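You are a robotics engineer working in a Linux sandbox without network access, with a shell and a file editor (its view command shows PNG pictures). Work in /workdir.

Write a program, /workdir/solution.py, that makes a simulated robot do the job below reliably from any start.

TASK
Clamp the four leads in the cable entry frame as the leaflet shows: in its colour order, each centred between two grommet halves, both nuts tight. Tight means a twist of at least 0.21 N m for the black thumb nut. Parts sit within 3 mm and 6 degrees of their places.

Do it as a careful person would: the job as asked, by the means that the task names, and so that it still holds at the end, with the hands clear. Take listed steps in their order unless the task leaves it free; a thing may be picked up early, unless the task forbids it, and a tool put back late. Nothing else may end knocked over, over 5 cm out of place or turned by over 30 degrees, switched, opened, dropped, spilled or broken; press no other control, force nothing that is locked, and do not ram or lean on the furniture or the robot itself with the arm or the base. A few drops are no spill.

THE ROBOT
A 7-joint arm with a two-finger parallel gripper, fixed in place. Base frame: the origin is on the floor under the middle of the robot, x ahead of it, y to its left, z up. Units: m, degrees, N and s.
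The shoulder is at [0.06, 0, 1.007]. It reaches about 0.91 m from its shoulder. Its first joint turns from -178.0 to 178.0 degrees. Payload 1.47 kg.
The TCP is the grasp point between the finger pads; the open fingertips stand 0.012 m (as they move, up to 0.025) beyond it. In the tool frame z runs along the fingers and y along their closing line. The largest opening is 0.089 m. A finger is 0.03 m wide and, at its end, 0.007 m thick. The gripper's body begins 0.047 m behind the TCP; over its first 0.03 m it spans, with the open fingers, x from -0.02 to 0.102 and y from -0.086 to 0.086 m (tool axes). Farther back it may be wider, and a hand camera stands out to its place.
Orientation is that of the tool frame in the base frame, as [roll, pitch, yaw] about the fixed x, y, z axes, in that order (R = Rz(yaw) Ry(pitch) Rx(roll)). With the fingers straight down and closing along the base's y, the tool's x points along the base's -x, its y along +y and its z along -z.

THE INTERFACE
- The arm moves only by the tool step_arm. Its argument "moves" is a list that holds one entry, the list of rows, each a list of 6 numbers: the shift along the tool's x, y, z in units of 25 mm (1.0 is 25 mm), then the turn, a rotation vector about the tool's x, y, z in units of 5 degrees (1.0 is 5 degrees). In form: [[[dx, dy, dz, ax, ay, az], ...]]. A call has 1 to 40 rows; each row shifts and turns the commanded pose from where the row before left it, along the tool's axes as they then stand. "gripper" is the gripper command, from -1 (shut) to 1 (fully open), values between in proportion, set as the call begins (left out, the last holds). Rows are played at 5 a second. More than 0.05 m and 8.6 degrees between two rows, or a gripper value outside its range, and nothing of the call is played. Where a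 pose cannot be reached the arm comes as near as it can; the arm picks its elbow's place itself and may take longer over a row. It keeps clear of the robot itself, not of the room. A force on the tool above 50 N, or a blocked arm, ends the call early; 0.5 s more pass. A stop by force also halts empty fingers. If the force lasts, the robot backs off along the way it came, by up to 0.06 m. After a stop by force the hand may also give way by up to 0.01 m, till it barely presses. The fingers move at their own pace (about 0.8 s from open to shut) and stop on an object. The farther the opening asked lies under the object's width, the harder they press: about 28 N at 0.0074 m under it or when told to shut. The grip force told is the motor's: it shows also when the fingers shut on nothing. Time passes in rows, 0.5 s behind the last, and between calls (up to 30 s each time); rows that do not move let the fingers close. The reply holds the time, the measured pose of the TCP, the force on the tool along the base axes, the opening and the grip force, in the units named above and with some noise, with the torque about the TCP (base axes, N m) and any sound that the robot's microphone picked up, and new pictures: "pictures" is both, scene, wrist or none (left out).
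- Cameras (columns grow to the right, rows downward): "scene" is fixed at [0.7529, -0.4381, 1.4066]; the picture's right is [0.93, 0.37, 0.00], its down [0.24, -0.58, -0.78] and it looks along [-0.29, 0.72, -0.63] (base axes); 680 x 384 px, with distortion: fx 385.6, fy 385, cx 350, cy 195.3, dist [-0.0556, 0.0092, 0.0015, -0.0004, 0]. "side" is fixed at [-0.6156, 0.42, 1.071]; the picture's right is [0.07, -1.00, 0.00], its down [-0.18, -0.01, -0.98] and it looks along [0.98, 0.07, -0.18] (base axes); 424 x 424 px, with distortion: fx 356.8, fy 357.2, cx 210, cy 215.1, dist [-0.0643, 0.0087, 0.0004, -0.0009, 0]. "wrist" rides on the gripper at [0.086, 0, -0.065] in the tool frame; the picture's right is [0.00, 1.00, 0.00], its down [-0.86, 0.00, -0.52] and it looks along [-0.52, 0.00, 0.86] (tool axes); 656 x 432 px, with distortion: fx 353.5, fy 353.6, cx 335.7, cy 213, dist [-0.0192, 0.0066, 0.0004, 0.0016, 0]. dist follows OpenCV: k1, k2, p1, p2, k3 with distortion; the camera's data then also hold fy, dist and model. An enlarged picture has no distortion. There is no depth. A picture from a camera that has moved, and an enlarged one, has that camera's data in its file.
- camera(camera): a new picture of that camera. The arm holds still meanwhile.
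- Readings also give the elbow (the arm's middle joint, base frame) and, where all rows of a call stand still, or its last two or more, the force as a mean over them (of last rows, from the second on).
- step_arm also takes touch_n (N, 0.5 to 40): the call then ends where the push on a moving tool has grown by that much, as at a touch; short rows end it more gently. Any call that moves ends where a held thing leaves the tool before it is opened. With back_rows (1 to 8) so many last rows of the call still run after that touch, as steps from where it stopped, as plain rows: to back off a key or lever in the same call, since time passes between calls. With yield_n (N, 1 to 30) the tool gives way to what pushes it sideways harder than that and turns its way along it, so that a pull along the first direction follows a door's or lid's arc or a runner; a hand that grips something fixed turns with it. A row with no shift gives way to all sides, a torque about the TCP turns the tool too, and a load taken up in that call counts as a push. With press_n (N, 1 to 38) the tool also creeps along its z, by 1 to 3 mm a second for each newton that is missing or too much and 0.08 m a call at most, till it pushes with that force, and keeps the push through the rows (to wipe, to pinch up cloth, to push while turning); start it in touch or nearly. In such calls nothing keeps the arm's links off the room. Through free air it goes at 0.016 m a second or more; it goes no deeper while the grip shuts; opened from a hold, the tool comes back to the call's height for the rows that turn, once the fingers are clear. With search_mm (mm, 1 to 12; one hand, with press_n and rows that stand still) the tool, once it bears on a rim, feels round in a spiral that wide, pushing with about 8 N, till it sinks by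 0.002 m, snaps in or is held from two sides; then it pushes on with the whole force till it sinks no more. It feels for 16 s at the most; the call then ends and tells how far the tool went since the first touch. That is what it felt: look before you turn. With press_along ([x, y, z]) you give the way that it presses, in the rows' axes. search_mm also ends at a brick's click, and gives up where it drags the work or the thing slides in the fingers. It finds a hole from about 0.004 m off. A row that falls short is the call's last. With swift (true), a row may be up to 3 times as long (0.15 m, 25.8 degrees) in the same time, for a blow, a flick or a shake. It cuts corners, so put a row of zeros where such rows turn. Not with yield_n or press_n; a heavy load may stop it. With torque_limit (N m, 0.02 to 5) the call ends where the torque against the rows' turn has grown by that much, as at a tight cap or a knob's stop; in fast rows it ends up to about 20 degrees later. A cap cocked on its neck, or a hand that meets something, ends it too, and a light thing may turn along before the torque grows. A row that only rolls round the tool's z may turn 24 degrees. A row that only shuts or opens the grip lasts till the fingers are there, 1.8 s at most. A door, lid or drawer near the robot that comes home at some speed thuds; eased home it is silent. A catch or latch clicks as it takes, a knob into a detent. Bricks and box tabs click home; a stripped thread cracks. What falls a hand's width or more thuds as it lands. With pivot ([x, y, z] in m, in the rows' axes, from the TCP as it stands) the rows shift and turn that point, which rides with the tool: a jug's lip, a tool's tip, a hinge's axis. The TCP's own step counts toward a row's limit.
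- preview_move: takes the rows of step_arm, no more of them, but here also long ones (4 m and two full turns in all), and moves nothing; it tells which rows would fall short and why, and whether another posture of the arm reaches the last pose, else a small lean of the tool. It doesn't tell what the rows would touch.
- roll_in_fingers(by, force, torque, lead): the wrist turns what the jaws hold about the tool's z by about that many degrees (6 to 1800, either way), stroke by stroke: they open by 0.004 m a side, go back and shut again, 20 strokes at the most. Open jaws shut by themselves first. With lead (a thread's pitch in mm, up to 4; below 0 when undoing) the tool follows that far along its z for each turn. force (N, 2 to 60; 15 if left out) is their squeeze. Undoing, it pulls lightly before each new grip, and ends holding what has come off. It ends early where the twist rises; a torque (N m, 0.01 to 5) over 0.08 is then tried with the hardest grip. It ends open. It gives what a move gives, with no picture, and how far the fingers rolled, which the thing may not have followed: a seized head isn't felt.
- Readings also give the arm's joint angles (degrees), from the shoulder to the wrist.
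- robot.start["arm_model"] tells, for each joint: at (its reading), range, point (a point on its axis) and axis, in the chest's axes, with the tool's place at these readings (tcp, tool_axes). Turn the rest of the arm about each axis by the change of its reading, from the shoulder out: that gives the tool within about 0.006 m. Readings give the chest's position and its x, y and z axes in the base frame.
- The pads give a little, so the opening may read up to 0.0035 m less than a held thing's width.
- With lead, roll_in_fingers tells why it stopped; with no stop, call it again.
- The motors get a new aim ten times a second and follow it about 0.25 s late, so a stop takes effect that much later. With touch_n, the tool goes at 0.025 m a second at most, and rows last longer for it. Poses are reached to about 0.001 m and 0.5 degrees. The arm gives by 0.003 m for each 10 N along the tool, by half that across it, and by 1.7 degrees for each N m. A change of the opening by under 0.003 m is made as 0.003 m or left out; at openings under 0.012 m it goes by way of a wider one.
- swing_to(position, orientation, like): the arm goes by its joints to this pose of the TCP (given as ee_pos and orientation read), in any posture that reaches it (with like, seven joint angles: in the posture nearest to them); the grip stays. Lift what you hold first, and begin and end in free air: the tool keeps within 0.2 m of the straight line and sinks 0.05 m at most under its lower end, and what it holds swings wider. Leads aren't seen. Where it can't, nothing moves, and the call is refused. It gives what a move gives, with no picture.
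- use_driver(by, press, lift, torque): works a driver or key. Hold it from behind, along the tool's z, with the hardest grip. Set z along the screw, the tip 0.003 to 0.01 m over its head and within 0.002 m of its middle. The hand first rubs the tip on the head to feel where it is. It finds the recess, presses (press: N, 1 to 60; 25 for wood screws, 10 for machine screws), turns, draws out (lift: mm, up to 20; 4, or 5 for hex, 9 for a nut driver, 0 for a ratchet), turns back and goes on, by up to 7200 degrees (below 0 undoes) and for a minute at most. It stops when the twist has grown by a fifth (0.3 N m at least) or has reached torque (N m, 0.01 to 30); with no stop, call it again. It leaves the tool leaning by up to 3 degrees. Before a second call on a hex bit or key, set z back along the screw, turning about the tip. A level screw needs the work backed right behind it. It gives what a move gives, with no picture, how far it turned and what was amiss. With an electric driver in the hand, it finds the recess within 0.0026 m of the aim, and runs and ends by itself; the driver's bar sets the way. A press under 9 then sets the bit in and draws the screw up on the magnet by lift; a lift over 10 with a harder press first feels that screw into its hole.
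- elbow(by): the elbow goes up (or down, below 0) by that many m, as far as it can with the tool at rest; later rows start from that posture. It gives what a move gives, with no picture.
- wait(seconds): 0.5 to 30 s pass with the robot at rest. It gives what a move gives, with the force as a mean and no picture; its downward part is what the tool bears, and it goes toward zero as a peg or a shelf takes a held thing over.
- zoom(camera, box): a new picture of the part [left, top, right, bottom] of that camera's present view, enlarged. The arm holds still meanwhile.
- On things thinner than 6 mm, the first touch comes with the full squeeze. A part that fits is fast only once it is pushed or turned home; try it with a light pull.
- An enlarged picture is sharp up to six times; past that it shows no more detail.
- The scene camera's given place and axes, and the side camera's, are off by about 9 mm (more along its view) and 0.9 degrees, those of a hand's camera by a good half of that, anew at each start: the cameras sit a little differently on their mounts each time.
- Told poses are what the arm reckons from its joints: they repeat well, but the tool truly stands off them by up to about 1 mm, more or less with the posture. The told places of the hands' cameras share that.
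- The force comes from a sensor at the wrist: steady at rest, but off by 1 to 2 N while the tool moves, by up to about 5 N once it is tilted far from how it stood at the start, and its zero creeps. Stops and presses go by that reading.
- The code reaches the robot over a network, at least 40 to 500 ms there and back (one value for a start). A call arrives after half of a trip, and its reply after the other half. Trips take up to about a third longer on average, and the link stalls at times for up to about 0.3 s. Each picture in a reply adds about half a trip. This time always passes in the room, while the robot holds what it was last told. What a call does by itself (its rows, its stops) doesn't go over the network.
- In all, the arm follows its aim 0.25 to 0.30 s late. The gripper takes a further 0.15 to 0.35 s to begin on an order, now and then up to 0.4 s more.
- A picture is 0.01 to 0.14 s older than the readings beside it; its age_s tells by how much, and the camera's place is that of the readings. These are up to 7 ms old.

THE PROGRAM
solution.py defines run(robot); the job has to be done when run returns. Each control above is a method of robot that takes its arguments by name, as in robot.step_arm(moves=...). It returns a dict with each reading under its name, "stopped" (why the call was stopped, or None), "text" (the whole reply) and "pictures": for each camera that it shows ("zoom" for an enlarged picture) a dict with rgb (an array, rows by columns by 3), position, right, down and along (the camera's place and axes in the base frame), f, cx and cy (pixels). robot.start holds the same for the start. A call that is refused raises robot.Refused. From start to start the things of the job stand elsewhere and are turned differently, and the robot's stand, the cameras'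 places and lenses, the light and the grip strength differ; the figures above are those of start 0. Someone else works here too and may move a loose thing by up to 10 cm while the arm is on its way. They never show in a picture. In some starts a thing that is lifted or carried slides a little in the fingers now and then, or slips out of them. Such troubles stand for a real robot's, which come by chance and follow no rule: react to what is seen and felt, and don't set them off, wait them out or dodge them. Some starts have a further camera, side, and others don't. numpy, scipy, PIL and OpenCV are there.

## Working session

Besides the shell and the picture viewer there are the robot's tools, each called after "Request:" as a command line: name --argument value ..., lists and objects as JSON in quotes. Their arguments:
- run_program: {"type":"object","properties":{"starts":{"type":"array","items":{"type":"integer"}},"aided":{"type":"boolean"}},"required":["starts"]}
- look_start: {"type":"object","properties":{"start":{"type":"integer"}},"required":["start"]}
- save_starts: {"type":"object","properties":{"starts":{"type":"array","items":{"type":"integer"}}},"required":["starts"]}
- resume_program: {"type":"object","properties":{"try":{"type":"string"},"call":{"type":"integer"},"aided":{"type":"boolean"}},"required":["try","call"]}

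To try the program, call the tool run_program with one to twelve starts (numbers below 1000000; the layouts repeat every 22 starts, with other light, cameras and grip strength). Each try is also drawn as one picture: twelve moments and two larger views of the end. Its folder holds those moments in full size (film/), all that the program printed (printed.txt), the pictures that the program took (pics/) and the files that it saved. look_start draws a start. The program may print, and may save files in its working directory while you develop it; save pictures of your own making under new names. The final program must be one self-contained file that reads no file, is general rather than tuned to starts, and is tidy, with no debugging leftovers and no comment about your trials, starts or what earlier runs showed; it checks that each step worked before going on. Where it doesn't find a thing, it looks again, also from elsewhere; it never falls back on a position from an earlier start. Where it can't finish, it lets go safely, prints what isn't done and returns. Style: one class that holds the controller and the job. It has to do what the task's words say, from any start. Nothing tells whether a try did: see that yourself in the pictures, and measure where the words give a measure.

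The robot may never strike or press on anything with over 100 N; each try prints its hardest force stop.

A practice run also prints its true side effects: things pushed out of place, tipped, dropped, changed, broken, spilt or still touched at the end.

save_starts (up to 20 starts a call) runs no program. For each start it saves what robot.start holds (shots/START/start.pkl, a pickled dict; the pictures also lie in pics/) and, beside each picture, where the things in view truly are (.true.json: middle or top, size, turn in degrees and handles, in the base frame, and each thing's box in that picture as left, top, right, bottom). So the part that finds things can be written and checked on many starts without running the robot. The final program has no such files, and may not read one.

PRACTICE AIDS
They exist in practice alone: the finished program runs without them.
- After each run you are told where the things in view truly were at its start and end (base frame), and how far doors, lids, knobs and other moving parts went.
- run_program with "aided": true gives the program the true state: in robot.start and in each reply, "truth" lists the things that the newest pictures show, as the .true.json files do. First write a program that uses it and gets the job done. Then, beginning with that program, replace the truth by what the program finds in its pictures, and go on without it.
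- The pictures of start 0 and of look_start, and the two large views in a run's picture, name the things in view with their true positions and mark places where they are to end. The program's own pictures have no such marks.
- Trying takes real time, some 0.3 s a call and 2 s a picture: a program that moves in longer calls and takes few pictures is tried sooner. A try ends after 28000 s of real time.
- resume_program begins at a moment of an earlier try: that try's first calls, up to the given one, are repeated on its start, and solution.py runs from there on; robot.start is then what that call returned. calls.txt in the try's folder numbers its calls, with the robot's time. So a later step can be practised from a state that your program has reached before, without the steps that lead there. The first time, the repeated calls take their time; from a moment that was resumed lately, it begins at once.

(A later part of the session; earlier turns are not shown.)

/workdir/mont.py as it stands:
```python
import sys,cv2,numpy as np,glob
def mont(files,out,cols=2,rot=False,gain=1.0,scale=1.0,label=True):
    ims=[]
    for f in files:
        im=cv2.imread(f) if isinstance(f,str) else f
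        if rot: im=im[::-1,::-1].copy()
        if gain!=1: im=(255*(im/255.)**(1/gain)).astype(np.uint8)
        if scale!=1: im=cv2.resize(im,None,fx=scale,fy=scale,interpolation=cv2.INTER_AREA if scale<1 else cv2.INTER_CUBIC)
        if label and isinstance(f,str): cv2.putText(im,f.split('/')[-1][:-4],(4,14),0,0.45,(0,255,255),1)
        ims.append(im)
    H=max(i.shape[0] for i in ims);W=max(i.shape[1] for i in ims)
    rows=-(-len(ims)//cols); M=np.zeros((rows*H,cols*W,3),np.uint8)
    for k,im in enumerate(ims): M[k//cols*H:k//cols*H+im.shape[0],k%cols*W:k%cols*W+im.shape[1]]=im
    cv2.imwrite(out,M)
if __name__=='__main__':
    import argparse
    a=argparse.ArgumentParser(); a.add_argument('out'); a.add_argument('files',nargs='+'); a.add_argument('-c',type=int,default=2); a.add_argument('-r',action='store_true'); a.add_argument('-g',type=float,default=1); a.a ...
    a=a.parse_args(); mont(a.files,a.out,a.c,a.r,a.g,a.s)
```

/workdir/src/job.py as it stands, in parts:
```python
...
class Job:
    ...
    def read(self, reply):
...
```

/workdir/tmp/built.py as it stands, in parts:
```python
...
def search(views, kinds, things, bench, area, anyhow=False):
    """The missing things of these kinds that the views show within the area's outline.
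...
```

```bash
cd /workdir && for s in 96 98 104; do echo == $s; awk -v s=$s '{split($1,a,"c"); lo=(s==96?590:s==98?525:610); hi=(s==96?680:s==98?598:632); if (a[2]>=lo && a[2]<=hi) print}' runs/043_start$s/log.txt | cut -c1-130 | grep -v -E 'STOP|   at'; done; grep -h 'refit.* bar r' runs/043_*/log.txt | grep -E 'z6[0-9]' | sed -E 's/.*refit (failed )?([12]).* (g[0-9.]+).*/\2:\3/' | tr '\n' ' '
cat > tmp/a.py <<'EOF'
from dw import *
ims=[cv2.imread(f) for f in ('runs/043_start104/ov/0623_refit_bar.jpg','runs/043_start105/ov/0874_refit_bar.jpg','runs/043_start104/ov/0630_refit_bar.jpg','runs/043_start93/ov/0570_refit_bar.jpg')]
cv2.imwrite('tmp/m.jpg',np.vstack([np.hstack([ims[0],ims[3]]),ims[2],ims[1]]))
EOF
./py tmp/a.py
```

```text
== 96
c593 t981 release at [-0.4 -0.  63.4] F [0.1 0.  3.1] M [   1. -283.   10.]
c597 t985 frame d -0.00 -0.34 -0.23 -0.05 -0.01 -0.07 z 0.01 s0.71 w0.62
c597 t985 refit 1 bar r40 a-6 z63.6 t6 g1.58 d 0.21 -0.04 1.35 -6.12 0.29 0.41
c604 t993 frame d -0.15 -0.04 -0.33 0.05 0.03 0.04 z -0.32 s0.73 w0.66
c604 t993 refit 2 bar r40 a-6 z64.5 t2 g1.59 d 1.72 0.38 0.89 4.39 -0.52 0.01
c604 t993 plan bar 0.1s lean 2/0 extra 12 cost 8 pinch 0 at [28.  0. -5.]
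c613 t1010 picked d -1.50 -0.17 -0.01 0.00 0.00 -0.03 gap 30.0
c617 t1013 load bar -1.20 0.02 -0.55 1.56 -1.16 0.12 s0.69 w0.67 gap 30.0
c617 t1013 frame d 0.02 0.12 0.45 -0.03 -0.01 -0.16 z 0.13 s0.70 w0.69
c620 t1017 load bar -0.00 -0.05 -0.12 1.17 -0.02 0.01 s0.68 w0.66 gap 30.0
c620 t1017 frame d -0.06 0.41 -0.17 0.03 -0.02 0.14 z -0.04 s0.65 w0.64
c626 t1030 release at [-0.7 -0.2 64.1] F [-0.5 -0.2  1.3] M [  16. -222.  -15.]
c630 t1035 frame d 0.05 -0.31 0.10 -0.04 -0.00 -0.06 z 0.07 s0.71 w0.63
c630 t1035 refit 1 bar r40 a-6 z63.9 t8 g1.56 d 0.74 -0.12 1.91 -7.92 0.24 0.26
c637 t1043 frame d -0.03 0.38 -0.41 0.04 -0.00 0.09 z -0.34 s0.70 w0.59
c637 t1043 refit 2 bar r40 a-6 z63.8 t1 g1.60 d -0.37 0.12 -0.07 7.57 -0.58 -0.05
c637 t1043 plan bar 0.1s lean 1/0 extra 12 cost 7 pinch 0 at [28.  0. -5.]
c646 t1060 picked d 0.21 0.29 -0.00 -0.00 0.01 0.03 gap 30.0
c650 t1063 load bar -0.70 -0.00 -1.15 0.36 -0.47 -0.03 s0.68 w0.66 gap 30.0
c650 t1063 frame d 0.22 -0.07 0.28 -0.02 -0.00 -0.15 z -0.06 s0.71 w0.68
c653 t1067 load bar -0.01 -0.03 0.01 0.42 0.00 0.02 s0.68 w0.66 gap 30.0
c653 t1067 frame d -0.10 0.09 0.22 -0.01 0.01 0.18 z 0.16 s0.65 w0.64
c658 t1078 release at [-0.2  0.1 63.9] F [-0.2 -0.3  2.3] M [ -21. -219.  -32.]
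c662 t1083 frame d -0.13 -0.24 -0.23 -0.02 -0.01 -0.09 z -0.06 s0.71 w0.58
c662 t1083 refit 1 bar r40 a-6 z64.6 t10 g1.58 d 0.13 -0.56 2.44 -10.14 0.20 -0.26
c662 t1083 !recover 4
c666 t1090 review 4
c672 t1097 find_frame d -0.39 -0.19 0.16 -0.07 0.02 0.05
c672 t1097 refit 2 orange lead r47 a-5 z36.5 t0 g1.53 d -0.24 0.75 -1.00 -0.06 0.00 -0.03
c672 t1097 refit 2 green lead r38 a-6 z36.2 t0 g1.56 d -0.05 6.97 -1.32 0.01 -0.00 0.27
c672 t1097 refit 2 white lead r33 a-7 z36.0 t0 g1.33 d -0.16 1.83 -1.50 -0.25 0.00 -0.05
c672 t1097 refit 2 yellow lead r43 a-5 z36.4 t0 g1.55 d 0.22 7.38 -1.09 0.01 0.00 -0.26
c672 t1097 refit 2 blue half r47 a-5 z49.0 t180 g1.45 d -0.24 0.48 1.90 -0.40 0.14 -0.01
c672 t1097 refit 2 blue half r38 a-7 z48.1 t179 g1.45 d 0.53 0.19 1.01 0.51 0.42 0.81
c672 t1097 !refit failed 2 black half r33 a-7 z47.1 t180 g1.10 d 0.00 0.00 0.00 0.00 0.00 0.00
c672 t1097 !refit failed 2 black half r43 a-6 z47.1 t180 g0.98 d 0.00 0.00 0.00 0.00 0.00 0.00
c678 t1109 !TROUBLE see_frame the frame is not where it was
c678 t1109 !recover 5
== 98
c531 t760 picked d -0.75 -2.56 -0.02 -0.01 0.01 -0.08 gap 30.0
c535 t763 !load bar 6.80 0.17 2.87 -0.36 -0.56 -0.07 s0.69 w0.54 gap 30.0
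c535 t763 frame d 0.76 0.30 0.03 -0.01 -0.05 0.01 z -0.05 s0.62 w0.60
c538 t765 load bar 0.09 -0.08 -0.05 0.91 0.08 0.05 s0.71 w0.58 gap 30.0
c538 t765 frame d -0.14 0.21 0.13 0.02 -0.00 -0.03 z 0.07 s0.64 w0.63
c544 t777 release at [-0.7 -0.  64.6] F [0.5 0.1 2.4] M [ 15. -10.  17.]
c548 t781 frame d 0.04 0.09 -0.12 -0.03 0.03 0.00 z -0.05 s0.66 w0.59
c548 t781 refit 1 bar r49 a54 z64.1 t1 g1.51 d 0.54 0.69 2.04 1.14 -0.13 0.07
c555 t789 frame d -0.59 -0.47 0.23 0.05 0.00 0.02 z 0.18 s0.70 w0.61
c555 t789 !refit 2 bar r49 a54 z65.1 t1 g1.20 d -0.09 0.51 0.99 -1.76 -1.18 0.02
c555 t789 plan bar 0.0s lean 1/0 extra 12 cost 8 pinch 0 at [28.  0. -5.]
c564 t805 picked d 0.42 -0.64 -0.00 -0.00 0.00 0.03 gap 30.0
c568 t808 load bar -0.74 0.10 0.95 0.32 -1.00 0.07 s0.67 w0.63 gap 30.0
c568 t808 frame d 0.47 0.09 -0.26 0.00 -0.02 -0.01 z -0.08 s0.61 w0.59
c571 t811 load bar 0.01 -0.01 0.19 0.04 0.10 0.02 s0.69 w0.64 gap 30.0
c571 t811 frame d 0.09 0.23 0.44 -0.03 0.02 -0.01 z 0.36 s0.63 w0.62
c577 t823 release at [-0.2 -0.3 63.6] F [ 0.2 -0.2  0.6] M [ 44. -63.  -3.]
c581 t827 frame d -0.67 0.30 -0.11 -0.04 -0.04 0.05 z 0.25 s0.64 w0.57
c581 t827 refit 1 bar r49 a54 z66.0 t4 g1.47 d 0.90 0.70 3.66 -2.59 -2.43 -0.08
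c581 t827 !recover 4
c585 t833 review 4
c591 t838 find_frame d -0.05 -0.48 0.12 -0.08 0.09 -0.02
c591 t838 refit 2 orange lead r57 a54 z36.8 t0 g1.54 d 0.15 0.37 -1.12 -0.04 -0.06 -0.30
c591 t838 refit 2 green lead r47 a55 z36.3 t0 g1.58 d -0.60 0.37 -1.41 -0.08 -0.10 0.30
c591 t838 refit 2 white lead r42 a55 z36.2 t0 g1.44 d 0.94 -0.42 -1.49 -0.05 -0.06 -0.16
c591 t838 refit 2 yellow lead r52 a54 z36.6 t0 g1.57 d 0.80 -0.63 -1.17 -0.07 -0.09 -0.03
c591 t838 refit 2 blue half r47 a55 z48.7 t178 g1.43 d 0.09 0.13 1.34 -0.08 1.50 -0.37
c591 t838 refit 2 blue half r57 a54 z48.2 t179 g1.46 d -0.09 -0.02 0.70 0.85 -0.02 -0.44
c591 t838 refit 2 black half r42 a54 z48.5 t171 g1.32 d 1.87 -1.83 1.24 -5.35 -7.93 0.46
c591 t838 refit 2 black half r52 a54 z49.1 t177 g1.32 d -0.35 -0.74 1.67 1.35 2.73 -0.01
c597 t849 !TROUBLE see_frame the frame is not where it was
c597 t849 !recover 5
== 104
c610 t864 load bar 0.53 0.06 0.26 -0.78 0.34 0.39 s0.65 w0.62 gap 29.9
c610 t864 frame d -0.94 -0.04 0.23 -0.06 0.05 -0.13 z 0.27 s0.65 w0.57
c613 t867 load bar 0.05 0.09 -0.15 -0.09 0.00 0.00 s0.63 w0.59 gap 29.9
c613 t867 frame d 0.34 -0.27 -0.17 0.03 -0.02 -0.01 z 0.09 s0.67 w0.65
c619 t879 release at [ 0.2  0.6 62.6] F [-0.1 -0.9  0. ] M [ 16. -46. -89.]
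c623 t883 frame d -0.16 -0.22 0.11 -0.01 -0.02 0.18 z 0.20 s0.66 w0.63
c623 t883 !refit failed 1 bar r51 a45 z62.1 t0 g1.14 d 0.00 0.00 0.00 0.00 0.00 0.00
c630 t892 frame d 0.88 0.35 0.02 0.02 0.05 -0.09 z 0.22 s0.68 w0.64
c630 t892 !refit failed 2 bar r51 a45 z62.1 t0 g1.18 d 0.00 0.00 0.00 0.00 0.00 0.00
c630 t892 !look_around 3
1:g1.42 2:g1.65 2:g1.64 1:g1.31 2:g1.53 1:g1.32 2:g1.64 1:g1.14 2:g1.18 1:g1.66 2:g1.03 1:g1.57 2:g1.63 2:g1.34 1:g1.58 2:g1.62 2:g1.63 1:g1.67 2:g1.62 1:g1.14 2:g1.55 2:g1.58 1:g1.56 2:g1.31 1:g1.55 2:g1.36 1:g1.58 2:g1.59 1:g1.56 2:g1.60 1:g1.58 1:g1.47 2:g1.34 1:g1.51 2:g1.20 1:g1.47 
```

View /workdir/tmp/m.jpg

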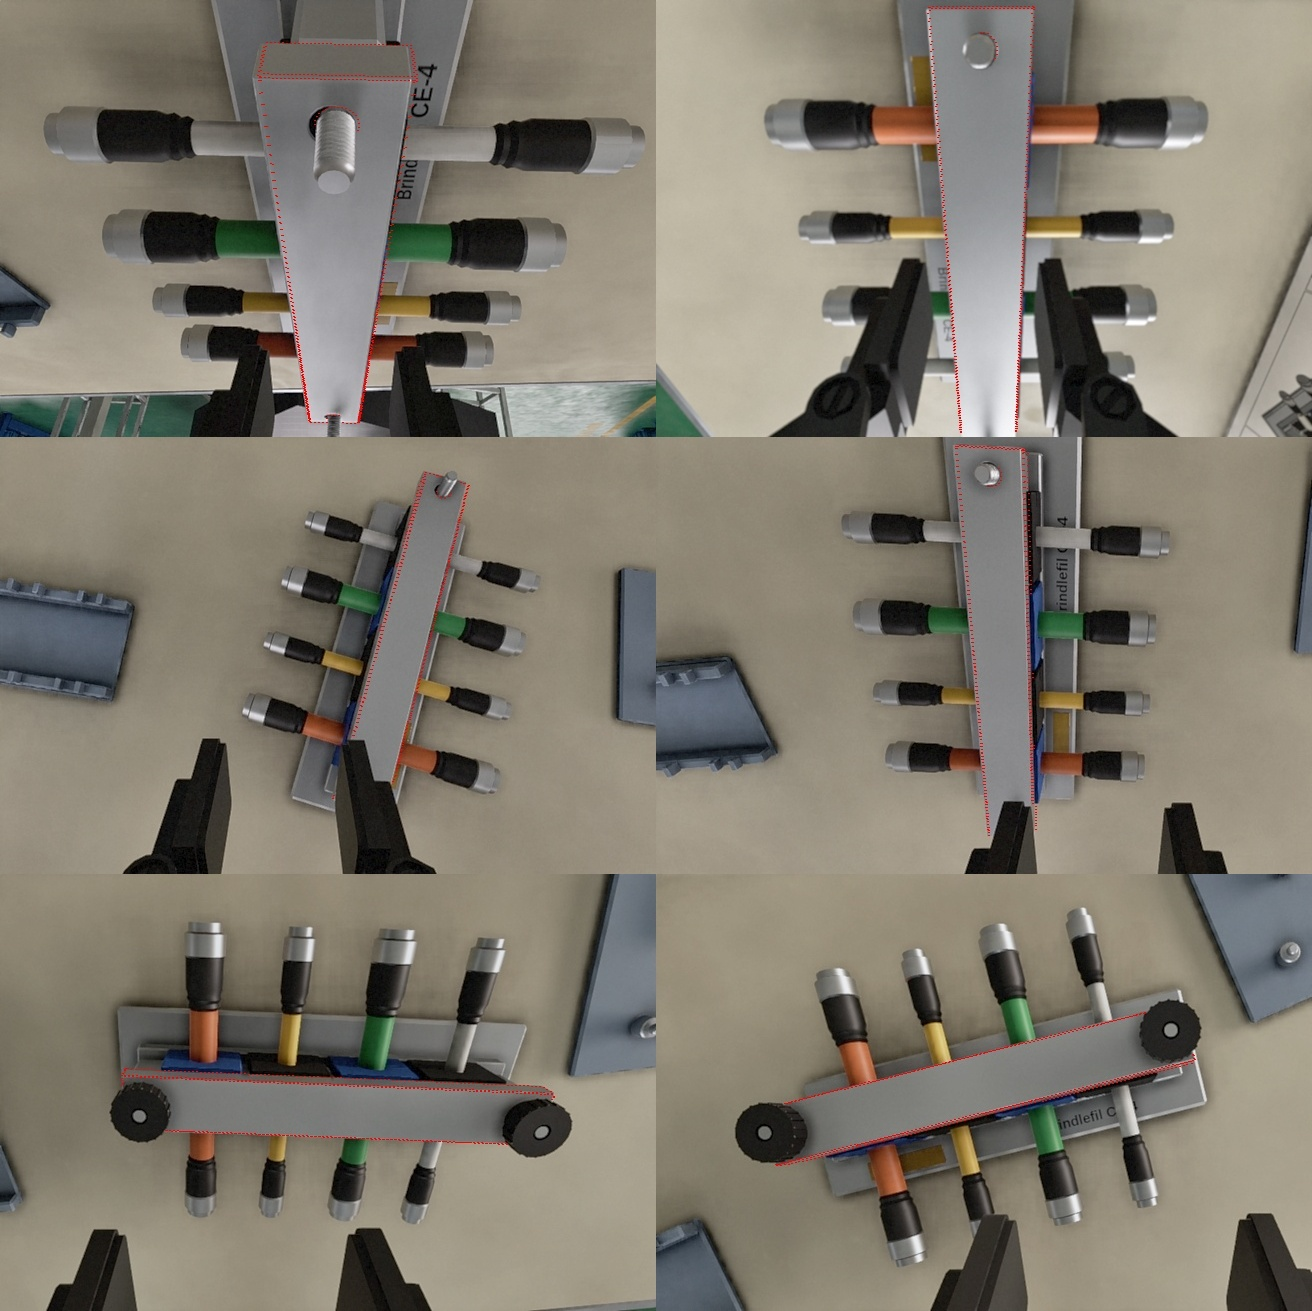

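```bash
cd /workdir && cat > tmp/a.py <<'EOF'
import glob,re,numpy as np,collections
np.set_printoptions(precision=2,suppress=True,linewidth=150)
S=collections.defaultdict(list)
for f in glob.glob('runs/043_*/log.txt')+glob.glob('runs/039_*/log.txt'):
    L=open(f).read().split('\n'); prev=''
    for l in L:
        m=re.search(r'refit ([12]) (.*?) r\d+ a\S+ z(\S+) t(\d+) g(\S+) d (.*)',l)
        if m:
            n,name,z=m[1],m[2].split()[-1],float(m[3])
            nom=min({'half':(9,29,47),'lead':(37.4,),'bar':(62,),'washer':(69.25,),'nut':(79.4,86.9)}.get(name,(999,)),key=lambda x:abs(x-z))
            if abs(z-nom)<5: S[(name+(' thick' if m[2].split()[0] in('orange','green','blue') else ''),nom,n)].append((z-nom,min(int(m[4]),180-int(m[4])),float(m[5])))
        m=re.search(r'SEAT (\d+) (.*?) (-?\d.*)',l)
        if m: S[('SEAT '+m[2].split()[-1],8<=int(m[1])<12,'')].append([float(x) for x in m[3].split()])
for k in sorted(S,key=str):
    a=np.array(S[k]); print(k,len(a),'mean',a.mean(0),'sd',a.std(0))
EOF
python3 tmp/a.py
```

```text
('SEAT bar', False, '') 11 mean [ 0.26  0.03  0.96 -1.02  0.05  0.02] sd [0.5  0.34 0.72 1.15 0.35 0.2 ]
('SEAT half', False, '') 56 mean [-0.07  0.02 -0.09  0.02  0.1   0.02] sd [0.46 0.13 0.25 0.16 0.28 0.2 ]
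('SEAT half', True, '') 57 mean [-0.12  0.02 -0.02  0.01  0.08  0.01] sd [0.62 0.15 0.31 0.16 0.39 0.24]
('SEAT lead', False, '') 58 mean [ 0.01 -0.06  0.19  0.21  0.    0.02] sd [0.22 0.79 1.1  0.7  0.   0.23]
('SEAT nut', False, '') 48 mean [-0.06 -0.    3.57  0.08  0.05  0.  ] sd [0.2  0.24 3.8  0.47 0.51 0.  ]
('SEAT washer', False, '') 22 mean [-0.05  0.09 -0.1  -1.01 -0.47  0.  ] sd [0.28 0.3  0.33 2.68 2.75 0.  ]
('bar', 62, '1') 18 mean [1.89 4.56 1.53] sd [0.82 3.13 0.1 ]
('bar', 62, '2') 20 mean [1.56 1.55 1.53] sd [1.31 1.36 0.13]
('half thick', 29, '1') 28 mean [-0.19  0.11  1.64] sd [0.32 0.31 0.04]
('half thick', 29, '2') 1 mean [-0.1   2.    1.27] sd [0. 0. 0.]
('half thick', 47, '1') 28 mean [0.06 0.25 1.68] sd [0.33 0.43 0.02]
('half thick', 47, '2') 12 mean [1.2  1.33 1.45] sd [0.41 1.03 0.09]
('half thick', 9, '2') 66 mean [-0.14  0.08  1.63] sd [0.37 0.26 0.03]
('half', 29, '1') 28 mean [0.01 0.29 1.6 ] sd [0.26 0.45 0.03]
('half', 29, '2') 4 mean [0.05 8.5  1.33] sd [2.13 4.82 0.1 ]
('half', 47, '1') 29 mean [0.06 0.38 1.59] sd [0.3  0.49 0.06]
('half', 47, '2') 6 mean [1.05 3.17 1.4 ] sd [1.34 3.02 0.11]
('half', 9, '2') 75 mean [-0.23  0.19  1.52] sd [0.75 0.58 0.07]
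('lead thick', 37.4, '1') 28 mean [-0.17  0.5   1.66] sd [1.03 0.5  0.02]
('lead thick', 37.4, '2') 84 mean [-1.29  0.01  1.53] sd [0.36 0.11 0.05]
('lead', 37.4, '1') 31 mean [2.   1.39 1.62] sd [0.82 0.55 0.05]
('lead', 37.4, '2') 104 mean [-1.23  0.    1.46] sd [0.37 0.   0.08]
('nut', 79.4, '2') 45 mean [0.   1.31 1.58] sd [0.79 3.08 0.06]
('nut', 86.9, '1') 21 mean [0.11 1.05 1.62] sd [0.37 0.21 0.05]
('nut', 86.9, '2') 2 mean [0.25 0.5  1.56] sd [0.15 0.5  0.03]
('washer', 69.25, '1') 22 mean [-0.21  3.64  1.62] sd [0.35 3.61 0.04]
('washer', 69.25, '2') 3 mean [-0.12  0.67  1.67] sd [0.12 0.47 0.02]
```

```bash
cd /workdir && ls && wc -l src/*.py
```

```text
__pycache__
build.py
dev.py
dv.py
dw.py
ed.py
exp.py
geo_old.py
hooks.py
lg
mont.py
pics
py
runs
shots
sol_trace.py
solution.py
src
start0
t_a.py
t_cal.py
t_cal2.py
t_cal3.py
t_cal4.py
t_drop.py
t_find.py
t_frame.py
t_frame2.py
t_h.py
t_l.py
t_leaf.py
t_lv.py
t_parts.py
t_parts2.py
t_plan.py
t_st.py
t_top.py
t_up.py
tmp
tracer.py
  286 src/geo.py
   44 src/hand.py
  817 src/job.py
   51 src/kin.py
   84 src/models.py
  146 src/plan.py
  450 src/vision.py
 1878 total
```

```bash
cd /workdir && cat src/geo.py src/models.py
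```

```text
import contextlib
import functools
import itertools
from types import SimpleNamespace as Record

import cv2
import numpy as np
from scipy.spatial import ConvexHull
from scipy.spatial.transform import Rotation

MM = 0.001
X, Y, Z = np.eye(3)
GRAIN = 4.0             # the least contrast that counts as an edge


# ---------------------------------------------------------------- poses

def unit(v):
    return v / np.maximum(np.linalg.norm(v, axis=-1, keepdims=True), 1e-12)


def spin(axis, degrees):
    return Rotation.from_rotvec(np.radians(degrees) * unit(np.asarray(axis, float))).as_matrix()


def pose(at=(0, 0, 0), axes=np.eye(3)):
    T = np.eye(4)
    T[:3, :3], T[:3, 3] = axes, at
    return T


def turned(axis, degrees):
    return pose(axes=spin(axis, degrees))


def lifted(T, by):
    return pose(by * Z) @ T


def inverse(T):
    return pose(-T[:3, :3].T @ T[:3, 3], T[:3, :3].T)


def carry(T, points):
    return np.asarray(points) @ T[:3, :3].T + T[:3, 3]


def nudged(T, d):
    """T shifted by d[:3] and turned by d[3:] (radians) about its origin, along the outer axes."""
    return pose(T[:3, 3] + d[:3], Rotation.from_rotvec(d[3:]).as_matrix() @ T[:3, :3])


def offset(A, B):
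    """The nudge that takes pose A to pose B."""
    return np.r_[B[:3, 3] - A[:3, 3], Rotation.from_matrix(B[:3, :3] @ A[:3, :3].T).as_rotvec()]


def apart(A, B):
    """Distance (m) and angle (degrees) between two poses."""
    d = offset(A, B)
    return np.linalg.norm(d[:3]), np.degrees(np.linalg.norm(d[3:]))


def angle(a, b):
    return np.degrees(np.arccos(np.clip(unit(a) @ unit(b), -1, 1)))


def heading(v):
    return np.degrees(np.arctan2(v[1], v[0]))


# ---------------------------------------------------------------- shapes

def solid(corners, smooth=0.0):
    """A convex body from its corners (mm). Edges flatter than `smooth` degrees show only in outline.

    An edge is a row of its two ends, the normals of its two faces and whether it is smooth."""
    corners = np.asarray(corners, float) * MM
    hull = ConvexHull(corners)
    planes = hull.equations
    edges = []
    for i, others in enumerate(hull.neighbors):
        for k, j in enumerate(others):
            bend = planes[i, :3] @ planes[j, :3]
            if j > i and bend < 0.99999:
                a, b = corners[np.delete(hull.simplices[i], k)]
                edges.append(np.r_[a, b, planes[i, :3], planes[j, :3], bend > np.cos(np.radians(smooth))])
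    _, first = np.unique(np.round(planes, 6), axis=0, return_index=True)
    middle = (corners.min(0) + corners.max(0)) / 2
    return Record(corners=corners, planes=planes[first], edges=np.array(edges), middle=middle,
                  radius=np.linalg.norm(corners - middle, axis=1).max())


def block(low, high, bevel=0.0):
    """A box between two corners (mm), with bevelled edges."""
    middle, half = np.add(low, high) / 2, np.abs(np.subtract(high, low)) / 2
    signs = np.array(list(itertools.product((-1, 1), repeat=3)))
    return solid([middle + s * (half - bevel * (1 - keep)) for s in signs for keep in np.eye(3)])


def plate(low, high, radius):
    """A box between two corners (mm), with the edges along y rounded."""
    middle, half = np.add(low, high) / 2, np.abs(np.subtract(high, low)) / 2
    signs = np.array(list(itertools.product((-1, 1), repeat=3)))
    return solid([middle + s * (half - radius * np.array([1 - np.cos(a), 0, 1 - np.sin(a)]))
                  for s in signs for a in np.linspace(0, np.pi / 2, 5)], smooth=25)


def lathe(profile, at=(0, 0, 0), axes=np.eye(3), sides=36):
    """A convex body of revolution about z from (radius, z) pairs (mm)."""
    rings = np.vstack([circle(r, (0, 0, z), sides) for r, z in profile])
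    return solid(rings @ np.transpose(axes) + at, smooth=360 / sides + 8)


def circle(radius, at, sides=36):
    a = np.linspace(0, 2 * np.pi, sides, endpoint=False)
    return np.c_[radius * np.cos(a), radius * np.sin(a), np.zeros(sides)] + at


def drawn(points, face, closed=True):
    """The edges of a line (mm) that lies on a face with the given normal."""
    a = np.asarray(points, float) * MM
    edges = np.c_[a, np.roll(a, -1, axis=0), np.tile(face, (len(a), 2)), np.zeros(len(a))]
    return edges if closed else edges[:-1]


def distance(points, solids):
    """How far the points lie outside the nearest of the solids; below zero inside."""
    out = np.full(len(points), np.inf)
    for s in solids:
        out = np.minimum(out, (points @ s.planes[:, :3].T + s.planes[:, 3]).max(1))
    return out


def pieces(edges, length):
    """The edges cut into short pieces: each piece's edge and two ends."""
    counts = np.ceil(np.linalg.norm(edges[:, 3:6] - edges[:, 0:3], axis=1) / length + 1e-6).astype(int)
    index = np.repeat(np.arange(len(edges)), counts)
    step = (edges[index, 3:6] - edges[index, 0:3]) / counts[index, None]
    first = edges[index, 0:3] + step * (np.arange(len(index)) - (np.cumsum(counts) - counts)[index])[:, None]
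    return index, first, first + step


def shape(solids, lines=(), cut=None, grain=2.5 * MM):
    """A body made of solids and drawn lines, without the edges that are buried or that `cut` takes away."""
    edges = list(lines)
    for s in solids:
        index, a, b = pieces(s.edges, 0.6 * MM)
        keep = distance((a + b) / 2, [o for o in solids if o is not s]) > 0.02 * MM
        if cut:
            keep &= ~cut((a + b) / 2 / MM)
        joined = keep[1:] & keep[:-1] & (index[1:] == index[:-1])
        begins, ends = keep & ~np.r_[False, joined], keep & ~np.r_[joined, False]
        edges.append(np.c_[a[begins], b[ends], s.edges[index[begins], 6:]])
    corners = np.vstack([s.corners for s in solids])
    points = np.vstack([corners] + [pieces(s.edges, grain)[1] for s in solids])
    _, first = np.unique(np.round(points / grain * 1.5), axis=0, return_index=True)
    return Record(solids=solids, edges=np.vstack(edges), corners=corners, points=points[first], riders=[],
                  low=corners.min(0), high=corners.max(0), radius=np.linalg.norm(corners, axis=1).max())


def squeezed(form, axis, ratio):
    """The shape, shortened a little along one of its own axes."""
    k = 1 + (ratio - 1) * np.abs(axis)
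    solids = [solid(s.corners * k / MM) for s in form.solids]
    return Record(**{**vars(form), "solids": solids, "edges": form.edges * np.r_[k, k, np.ones(7)]})


def riders(form, T):
    """The bodies that sit on a shape and move with it."""
    return [(other, T @ U) for other, U in form.riders]


def depths(eye, sights, bodies, margin=0.0):
    """How far from the eye each line of sight first meets one of the bodies, given as (shape, pose)."""
    out = np.full(len(sights), np.inf)
    for form, T in bodies:
        e, ways = carry(inverse(T), eye), sights @ T[:3, :3]
        for s in form.solids:
            to_middle = s.middle - e
            near = np.flatnonzero(to_middle @ to_middle - (ways @ to_middle) ** 2 < (s.radius + MM) ** 2)
            if len(near):
                rate = ways[near] @ s.planes[:, :3].T + 1e-12
                t = (margin - s.planes[:, :3] @ e - s.planes[:, 3]) / rate
                enter, leave = np.where(rate < 0, t, 0).max(1), np.where(rate > 0, t, np.inf).min(1)
                out[near] = np.minimum(out[near], np.where(enter < leave, enter, np.inf))
    return out


def hidden(points, eye, bodies, margin):
    return depths(eye, unit(points - eye), bodies, margin) < np.linalg.norm(points - eye, axis=1)


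def lowest(bodies):
    return min(carry(T, form.corners)[:, 2].min() for form, T in bodies)


def clearance(form, T, bodies, enough=20 * MM):
    """The least distance, up to `enough`, between a shape and the bodies; below zero where they overlap."""
    least = enough
    for other, U in bodies:
        if np.linalg.norm(T[:3, 3] - U[:3, 3]) < form.radius + other.radius + enough:
            for a, b, between in ((form, other, inverse(U) @ T), (other, form, inverse(T) @ U)):
                p = carry(between, a.points)
                p = p[np.all((p > b.low - enough) & (p < b.high + enough), axis=1)]
                if len(p):
                    least = min(least, distance(p, b.solids).min())
    return least


# ---------------------------------------------------------------- pictures

def project(view, points):
    p = carry(inverse(view.pose), points)
    return view.f * p[..., :2] / np.maximum(p[..., 2:], 1e-3) + view.centre


def rays(view, pixels):
    p = (np.asarray(pixels, float) - view.centre) / view.f
    return np.concatenate([p, np.ones_like(p[..., :1])], -1) @ view.pose[:3, :3].T


def inside(view, pixels, border=0):
    size = np.array(view.image.shape[1::-1])
    return np.all((pixels >= border) & (pixels <= size - 1 - border), axis=-1)


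def sample(image, pixels):
    p = np.asarray(pixels, np.float32)
    flat = p.reshape(len(p), -1, 2)
    values = cv2.remap(image, flat, None, cv2.INTER_LINEAR, borderMode=cv2.BORDER_REPLICATE)
    return values.reshape(p.shape[:-1] + image.shape[2:])


def edge_points(view, form, T, covers=(), spacing=5.0):
    """Points on the edges of a shape that the view should show, with the edges' normals in the picture."""
    eye = carry(inverse(T), view.pose[:3, 3])
    e = form.edges
    sight = eye - (e[:, 0:3] + e[:, 3:6]) / 2
    first, second = np.sum(sight * e[:, 6:9], 1) > 0, np.sum(sight * e[:, 9:12], 1) > 0
    index = np.flatnonzero((first != second) | first & (e[:, 12] == 0))
    a, b = project(view, carry(T, e[index, 0:3])), project(view, carry(T, e[index, 3:6]))
    length = np.minimum(np.linalg.norm(b - a, axis=1), 3000)
    ends = np.cumsum(length)
    stations = np.arange(spacing / 2, length.sum() - 1e-6, spacing)
    k = np.searchsorted(ends, stations)
    part = 1 - (ends[k] - stations) / length[k]
    index = index[k]
    world = carry(T, e[index, 0:3] + part[:, None] * (e[index, 3:6] - e[index, 0:3]))
    pixel = project(view, world)
    keep = inside(view, pixel, 4)
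    keep[keep] = ~hidden(world[keep], view.pose[:3, 3], [(form, T)], -0.1 * MM)
    keep[keep] = ~hidden(world[keep], view.pose[:3, 3], [*covers, *view.covers, *riders(form, T)], 0.4 * MM)
    normal = unit(b - a)[k] @ [[0, 1], [-1, 0]]
    return Record(world=world[keep], pixel=pixel[keep], normal=normal[keep])


def edge_peaks(view, marks, reach):
    """Sub-pixel places and weights of the contrast peaks that lie across each edge point."""
    across = marks.pixel[:, None] + np.arange(-reach - 2, reach + 3)[None, :, None] * marks.normal[:, None]
    along = marks.normal[:, None] @ [[0, 1], [-1, 0]]
    strips = sum(sample(view.image, across + t * along) for t in (-2, -1, 0, 1, 2)) / 5
    contrast = np.linalg.norm(strips[:, 2:] - strips[:, :-2], axis=2)
    left, mid, right = contrast[:, :-2], contrast[:, 1:-1], contrast[:, 2:]
    peak = (mid > left) & (mid >= right) & (mid > GRAIN)
    peak &= mid > 0.35 * cv2.dilate(contrast, np.ones((1, 7), np.uint8))[:, 1:-1]
    shift = 0.5 * (left - right) / np.minimum(left - 2 * mid + right, -1e-6)
    return np.arange(-reach, reach + 1) + np.clip(shift, -0.5, 0.5), peak * mid / (mid + 3 * GRAIN)


def match(view, marks, blur):
    """A soft choice among the peaks near each edge point: how far it lies off, and how sure it is."""
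    if not len(marks.pixel):
        return np.zeros(0), np.zeros(0)
    place, weight = edge_peaks(view, marks, int(2.5 * blur) + 1)
    weight = weight * np.exp(-0.5 * (place / blur) ** 2)
    total = weight.sum(1)
    return (weight * place).sum(1) / np.maximum(total, 1e-9), total / (total + 0.25)


def pixel_rates(view, marks, origin):
    """How far edge points move along their normals for a nudge of their body about the origin."""
    p = carry(inverse(view.pose), marks.world)
    g = np.c_[marks.normal, -np.sum(marks.normal * p[:, :2], 1) / p[:, 2]] * view.f / p[:, 2:]
    g = g @ view.pose[:3, :3].T
    return np.c_[g, np.cross(marks.world - origin, g)]


# ---------------------------------------------------------------- the things (mm, in their own axes)

SLOTS = (-72, -24, 24, 72)
STUDS = (-101, 101)
RIBS, RIB_TOP = (-70, 70), 15.0
RAIL_TOP, POST_TOP, STUD_TOP = 20.0, 56.0, 84.0
LEAFLET_LEAN = 60.5
SIDES = (-1, 1)


def frame_shape():
    """The label lies at negative x and y."""
    solids = [block((-125, -38, 0), (125, 38, 8.55), 2), block((-112, -17, 5), (112, 17, RAIL_TOP), 1)]
    solids += [block((x - 6, -10, 15), (x + 6, 10, POST_TOP), 2) for x in (-48, 0, 48)]
    for x in STUDS:
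        solids += [block((x - 11, -10, 15), (x + 11, 10, POST_TOP), 2),
                   lathe([(4, POST_TOP - 1), (4, STUD_TOP - 2.3), (3, STUD_TOP)], (x, 0, 0))]
    return shape(solids, [drawn([(-97, -34, 8.8), (-47, -34, 8.8), (-47, -22, 8.8), (-97, -22, 8.8)], Z)])


def half_shape(groove):
    """The groove runs along y, on top; four ears embrace the frame's posts."""
    ears = [block((a * 16.6, b * 10.6, -9), (a * 21.5, b * 17, 9), 0.6) for a in SIDES for b in SIDES]
    arc = np.linspace(0, np.pi, 13)
    lines = [drawn([(a * groove, -17, 9), (a * groove, 17, 9)], Z, False) for a in SIDES]
    lines += [drawn(np.c_[groove * np.cos(arc), np.full(13, b * 17), 9 - groove * np.sin(arc)], b * Y, False)
              for b in SIDES]
    return shape([block((-17.6, -17, -9), (17.6, 17, 9), 0.4)] + ears, lines,
                 cut=lambda p: np.hypot(p[:, 0], p[:, 2] - 9) < groove)


def lead_shape(r):
    """The lead runs along y: a cable of this radius with a ribbed boot and a plug at either end."""
    solids = [lathe([(r, -45), (r, 45)], axes=spin(X, 90), sides=24)]
    for end in SIDES:
        for profile in ([(0.15, 44), (0.7, 45.7), (0.1, 48)], [(0.2, 47.8), (1.5, 49.6), (1, 51.6)],
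                        [(0.9, 51.4), (2.2, 55), (2.2, 71)], [(2.3, 70.5), (3, 71.5), (3, 81.2), (2.3, 82)],
                        [(1, 81), (1, 86)]):
            solids.append(lathe(np.add(profile, (r, 0)), axes=spin(X, 90 * end), sides=24))
    return shape(solids)


def tray_shape():
    solids = [block((-125, -62.5, 0), (125, 62.5, 5.5), 0.8)]
    solids += [block((x - 4, 13, 3), (x + 4, 56, RIB_TOP), 1) for x in RIBS]
    for x in (-90, -35):
        solids += [lathe([(r, low), (r, high - 1), (r - 1, high)], (x, -32.5, 0), sides=18)
                   for r, low, high in ((6, 3, 15), (3, 14, 24))]
    return shape(solids)


def rack_shape():
    solids = [block((-100, -38, 0), (100, 38, 6), 0.8)]
    for y in (-34, 34):
        solids.append(block((-100, y - 4, 3), (100, y + 4, 18), 0.8))
        solids += [block((x + s * 7, y - 4.2, 15), (x + s * 12.5, y + 4.2, 28), 0.8)
                   for x in (-75, -25, 25, 75) for s in SIDES]
    return shape(solids)


def leaflet_shape():
    """The origin is the middle of the lower edge; the sheet leans back towards y."""
    lean = spin(X, LEAFLET_LEAN)
    rules = [[(x, 9, 0), (x, 270, 0)] for x in (-200, -67, 67, 200)]
    rules += [[(-200, y, 0), (200, y, 0)] for y in (9, 96, 184, 270)]
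    board = solid(np.array(list(itertools.product((-210, 210), (0, 300), (-3, 0)))) @ lean.T)
    return shape([board], [drawn(np.array(rule) @ lean.T, lean[:, 2], False) for rule in rules], grain=6 * MM)


def bar_shape():
    holes = [drawn(circle(4.6, (x, 0, 6 * s)), s * Z) for x in STUDS for s in SIDES]
    return shape([block((-112, -15, -6), (112, 15, 6), 0.5)], holes)


def washer_shape():
    return shape([lathe([(10.5, -1.25), (10.5, 1.25)])], [drawn(circle(4.3, (0, 0, 1.25 * s)), s * Z) for s in SIDES])


def nut_shape():
    """The origin is the middle of the knurled head; the hub is below it."""
    return shape([lathe([(14.3, -5), (14.3, 5)]), lathe([(8, -9), (8, -4)])],
                 [drawn(circle(4.3, (0, 0, 5)), Z), drawn(circle(4.3, (0, 0, -9)), -Z)])
```

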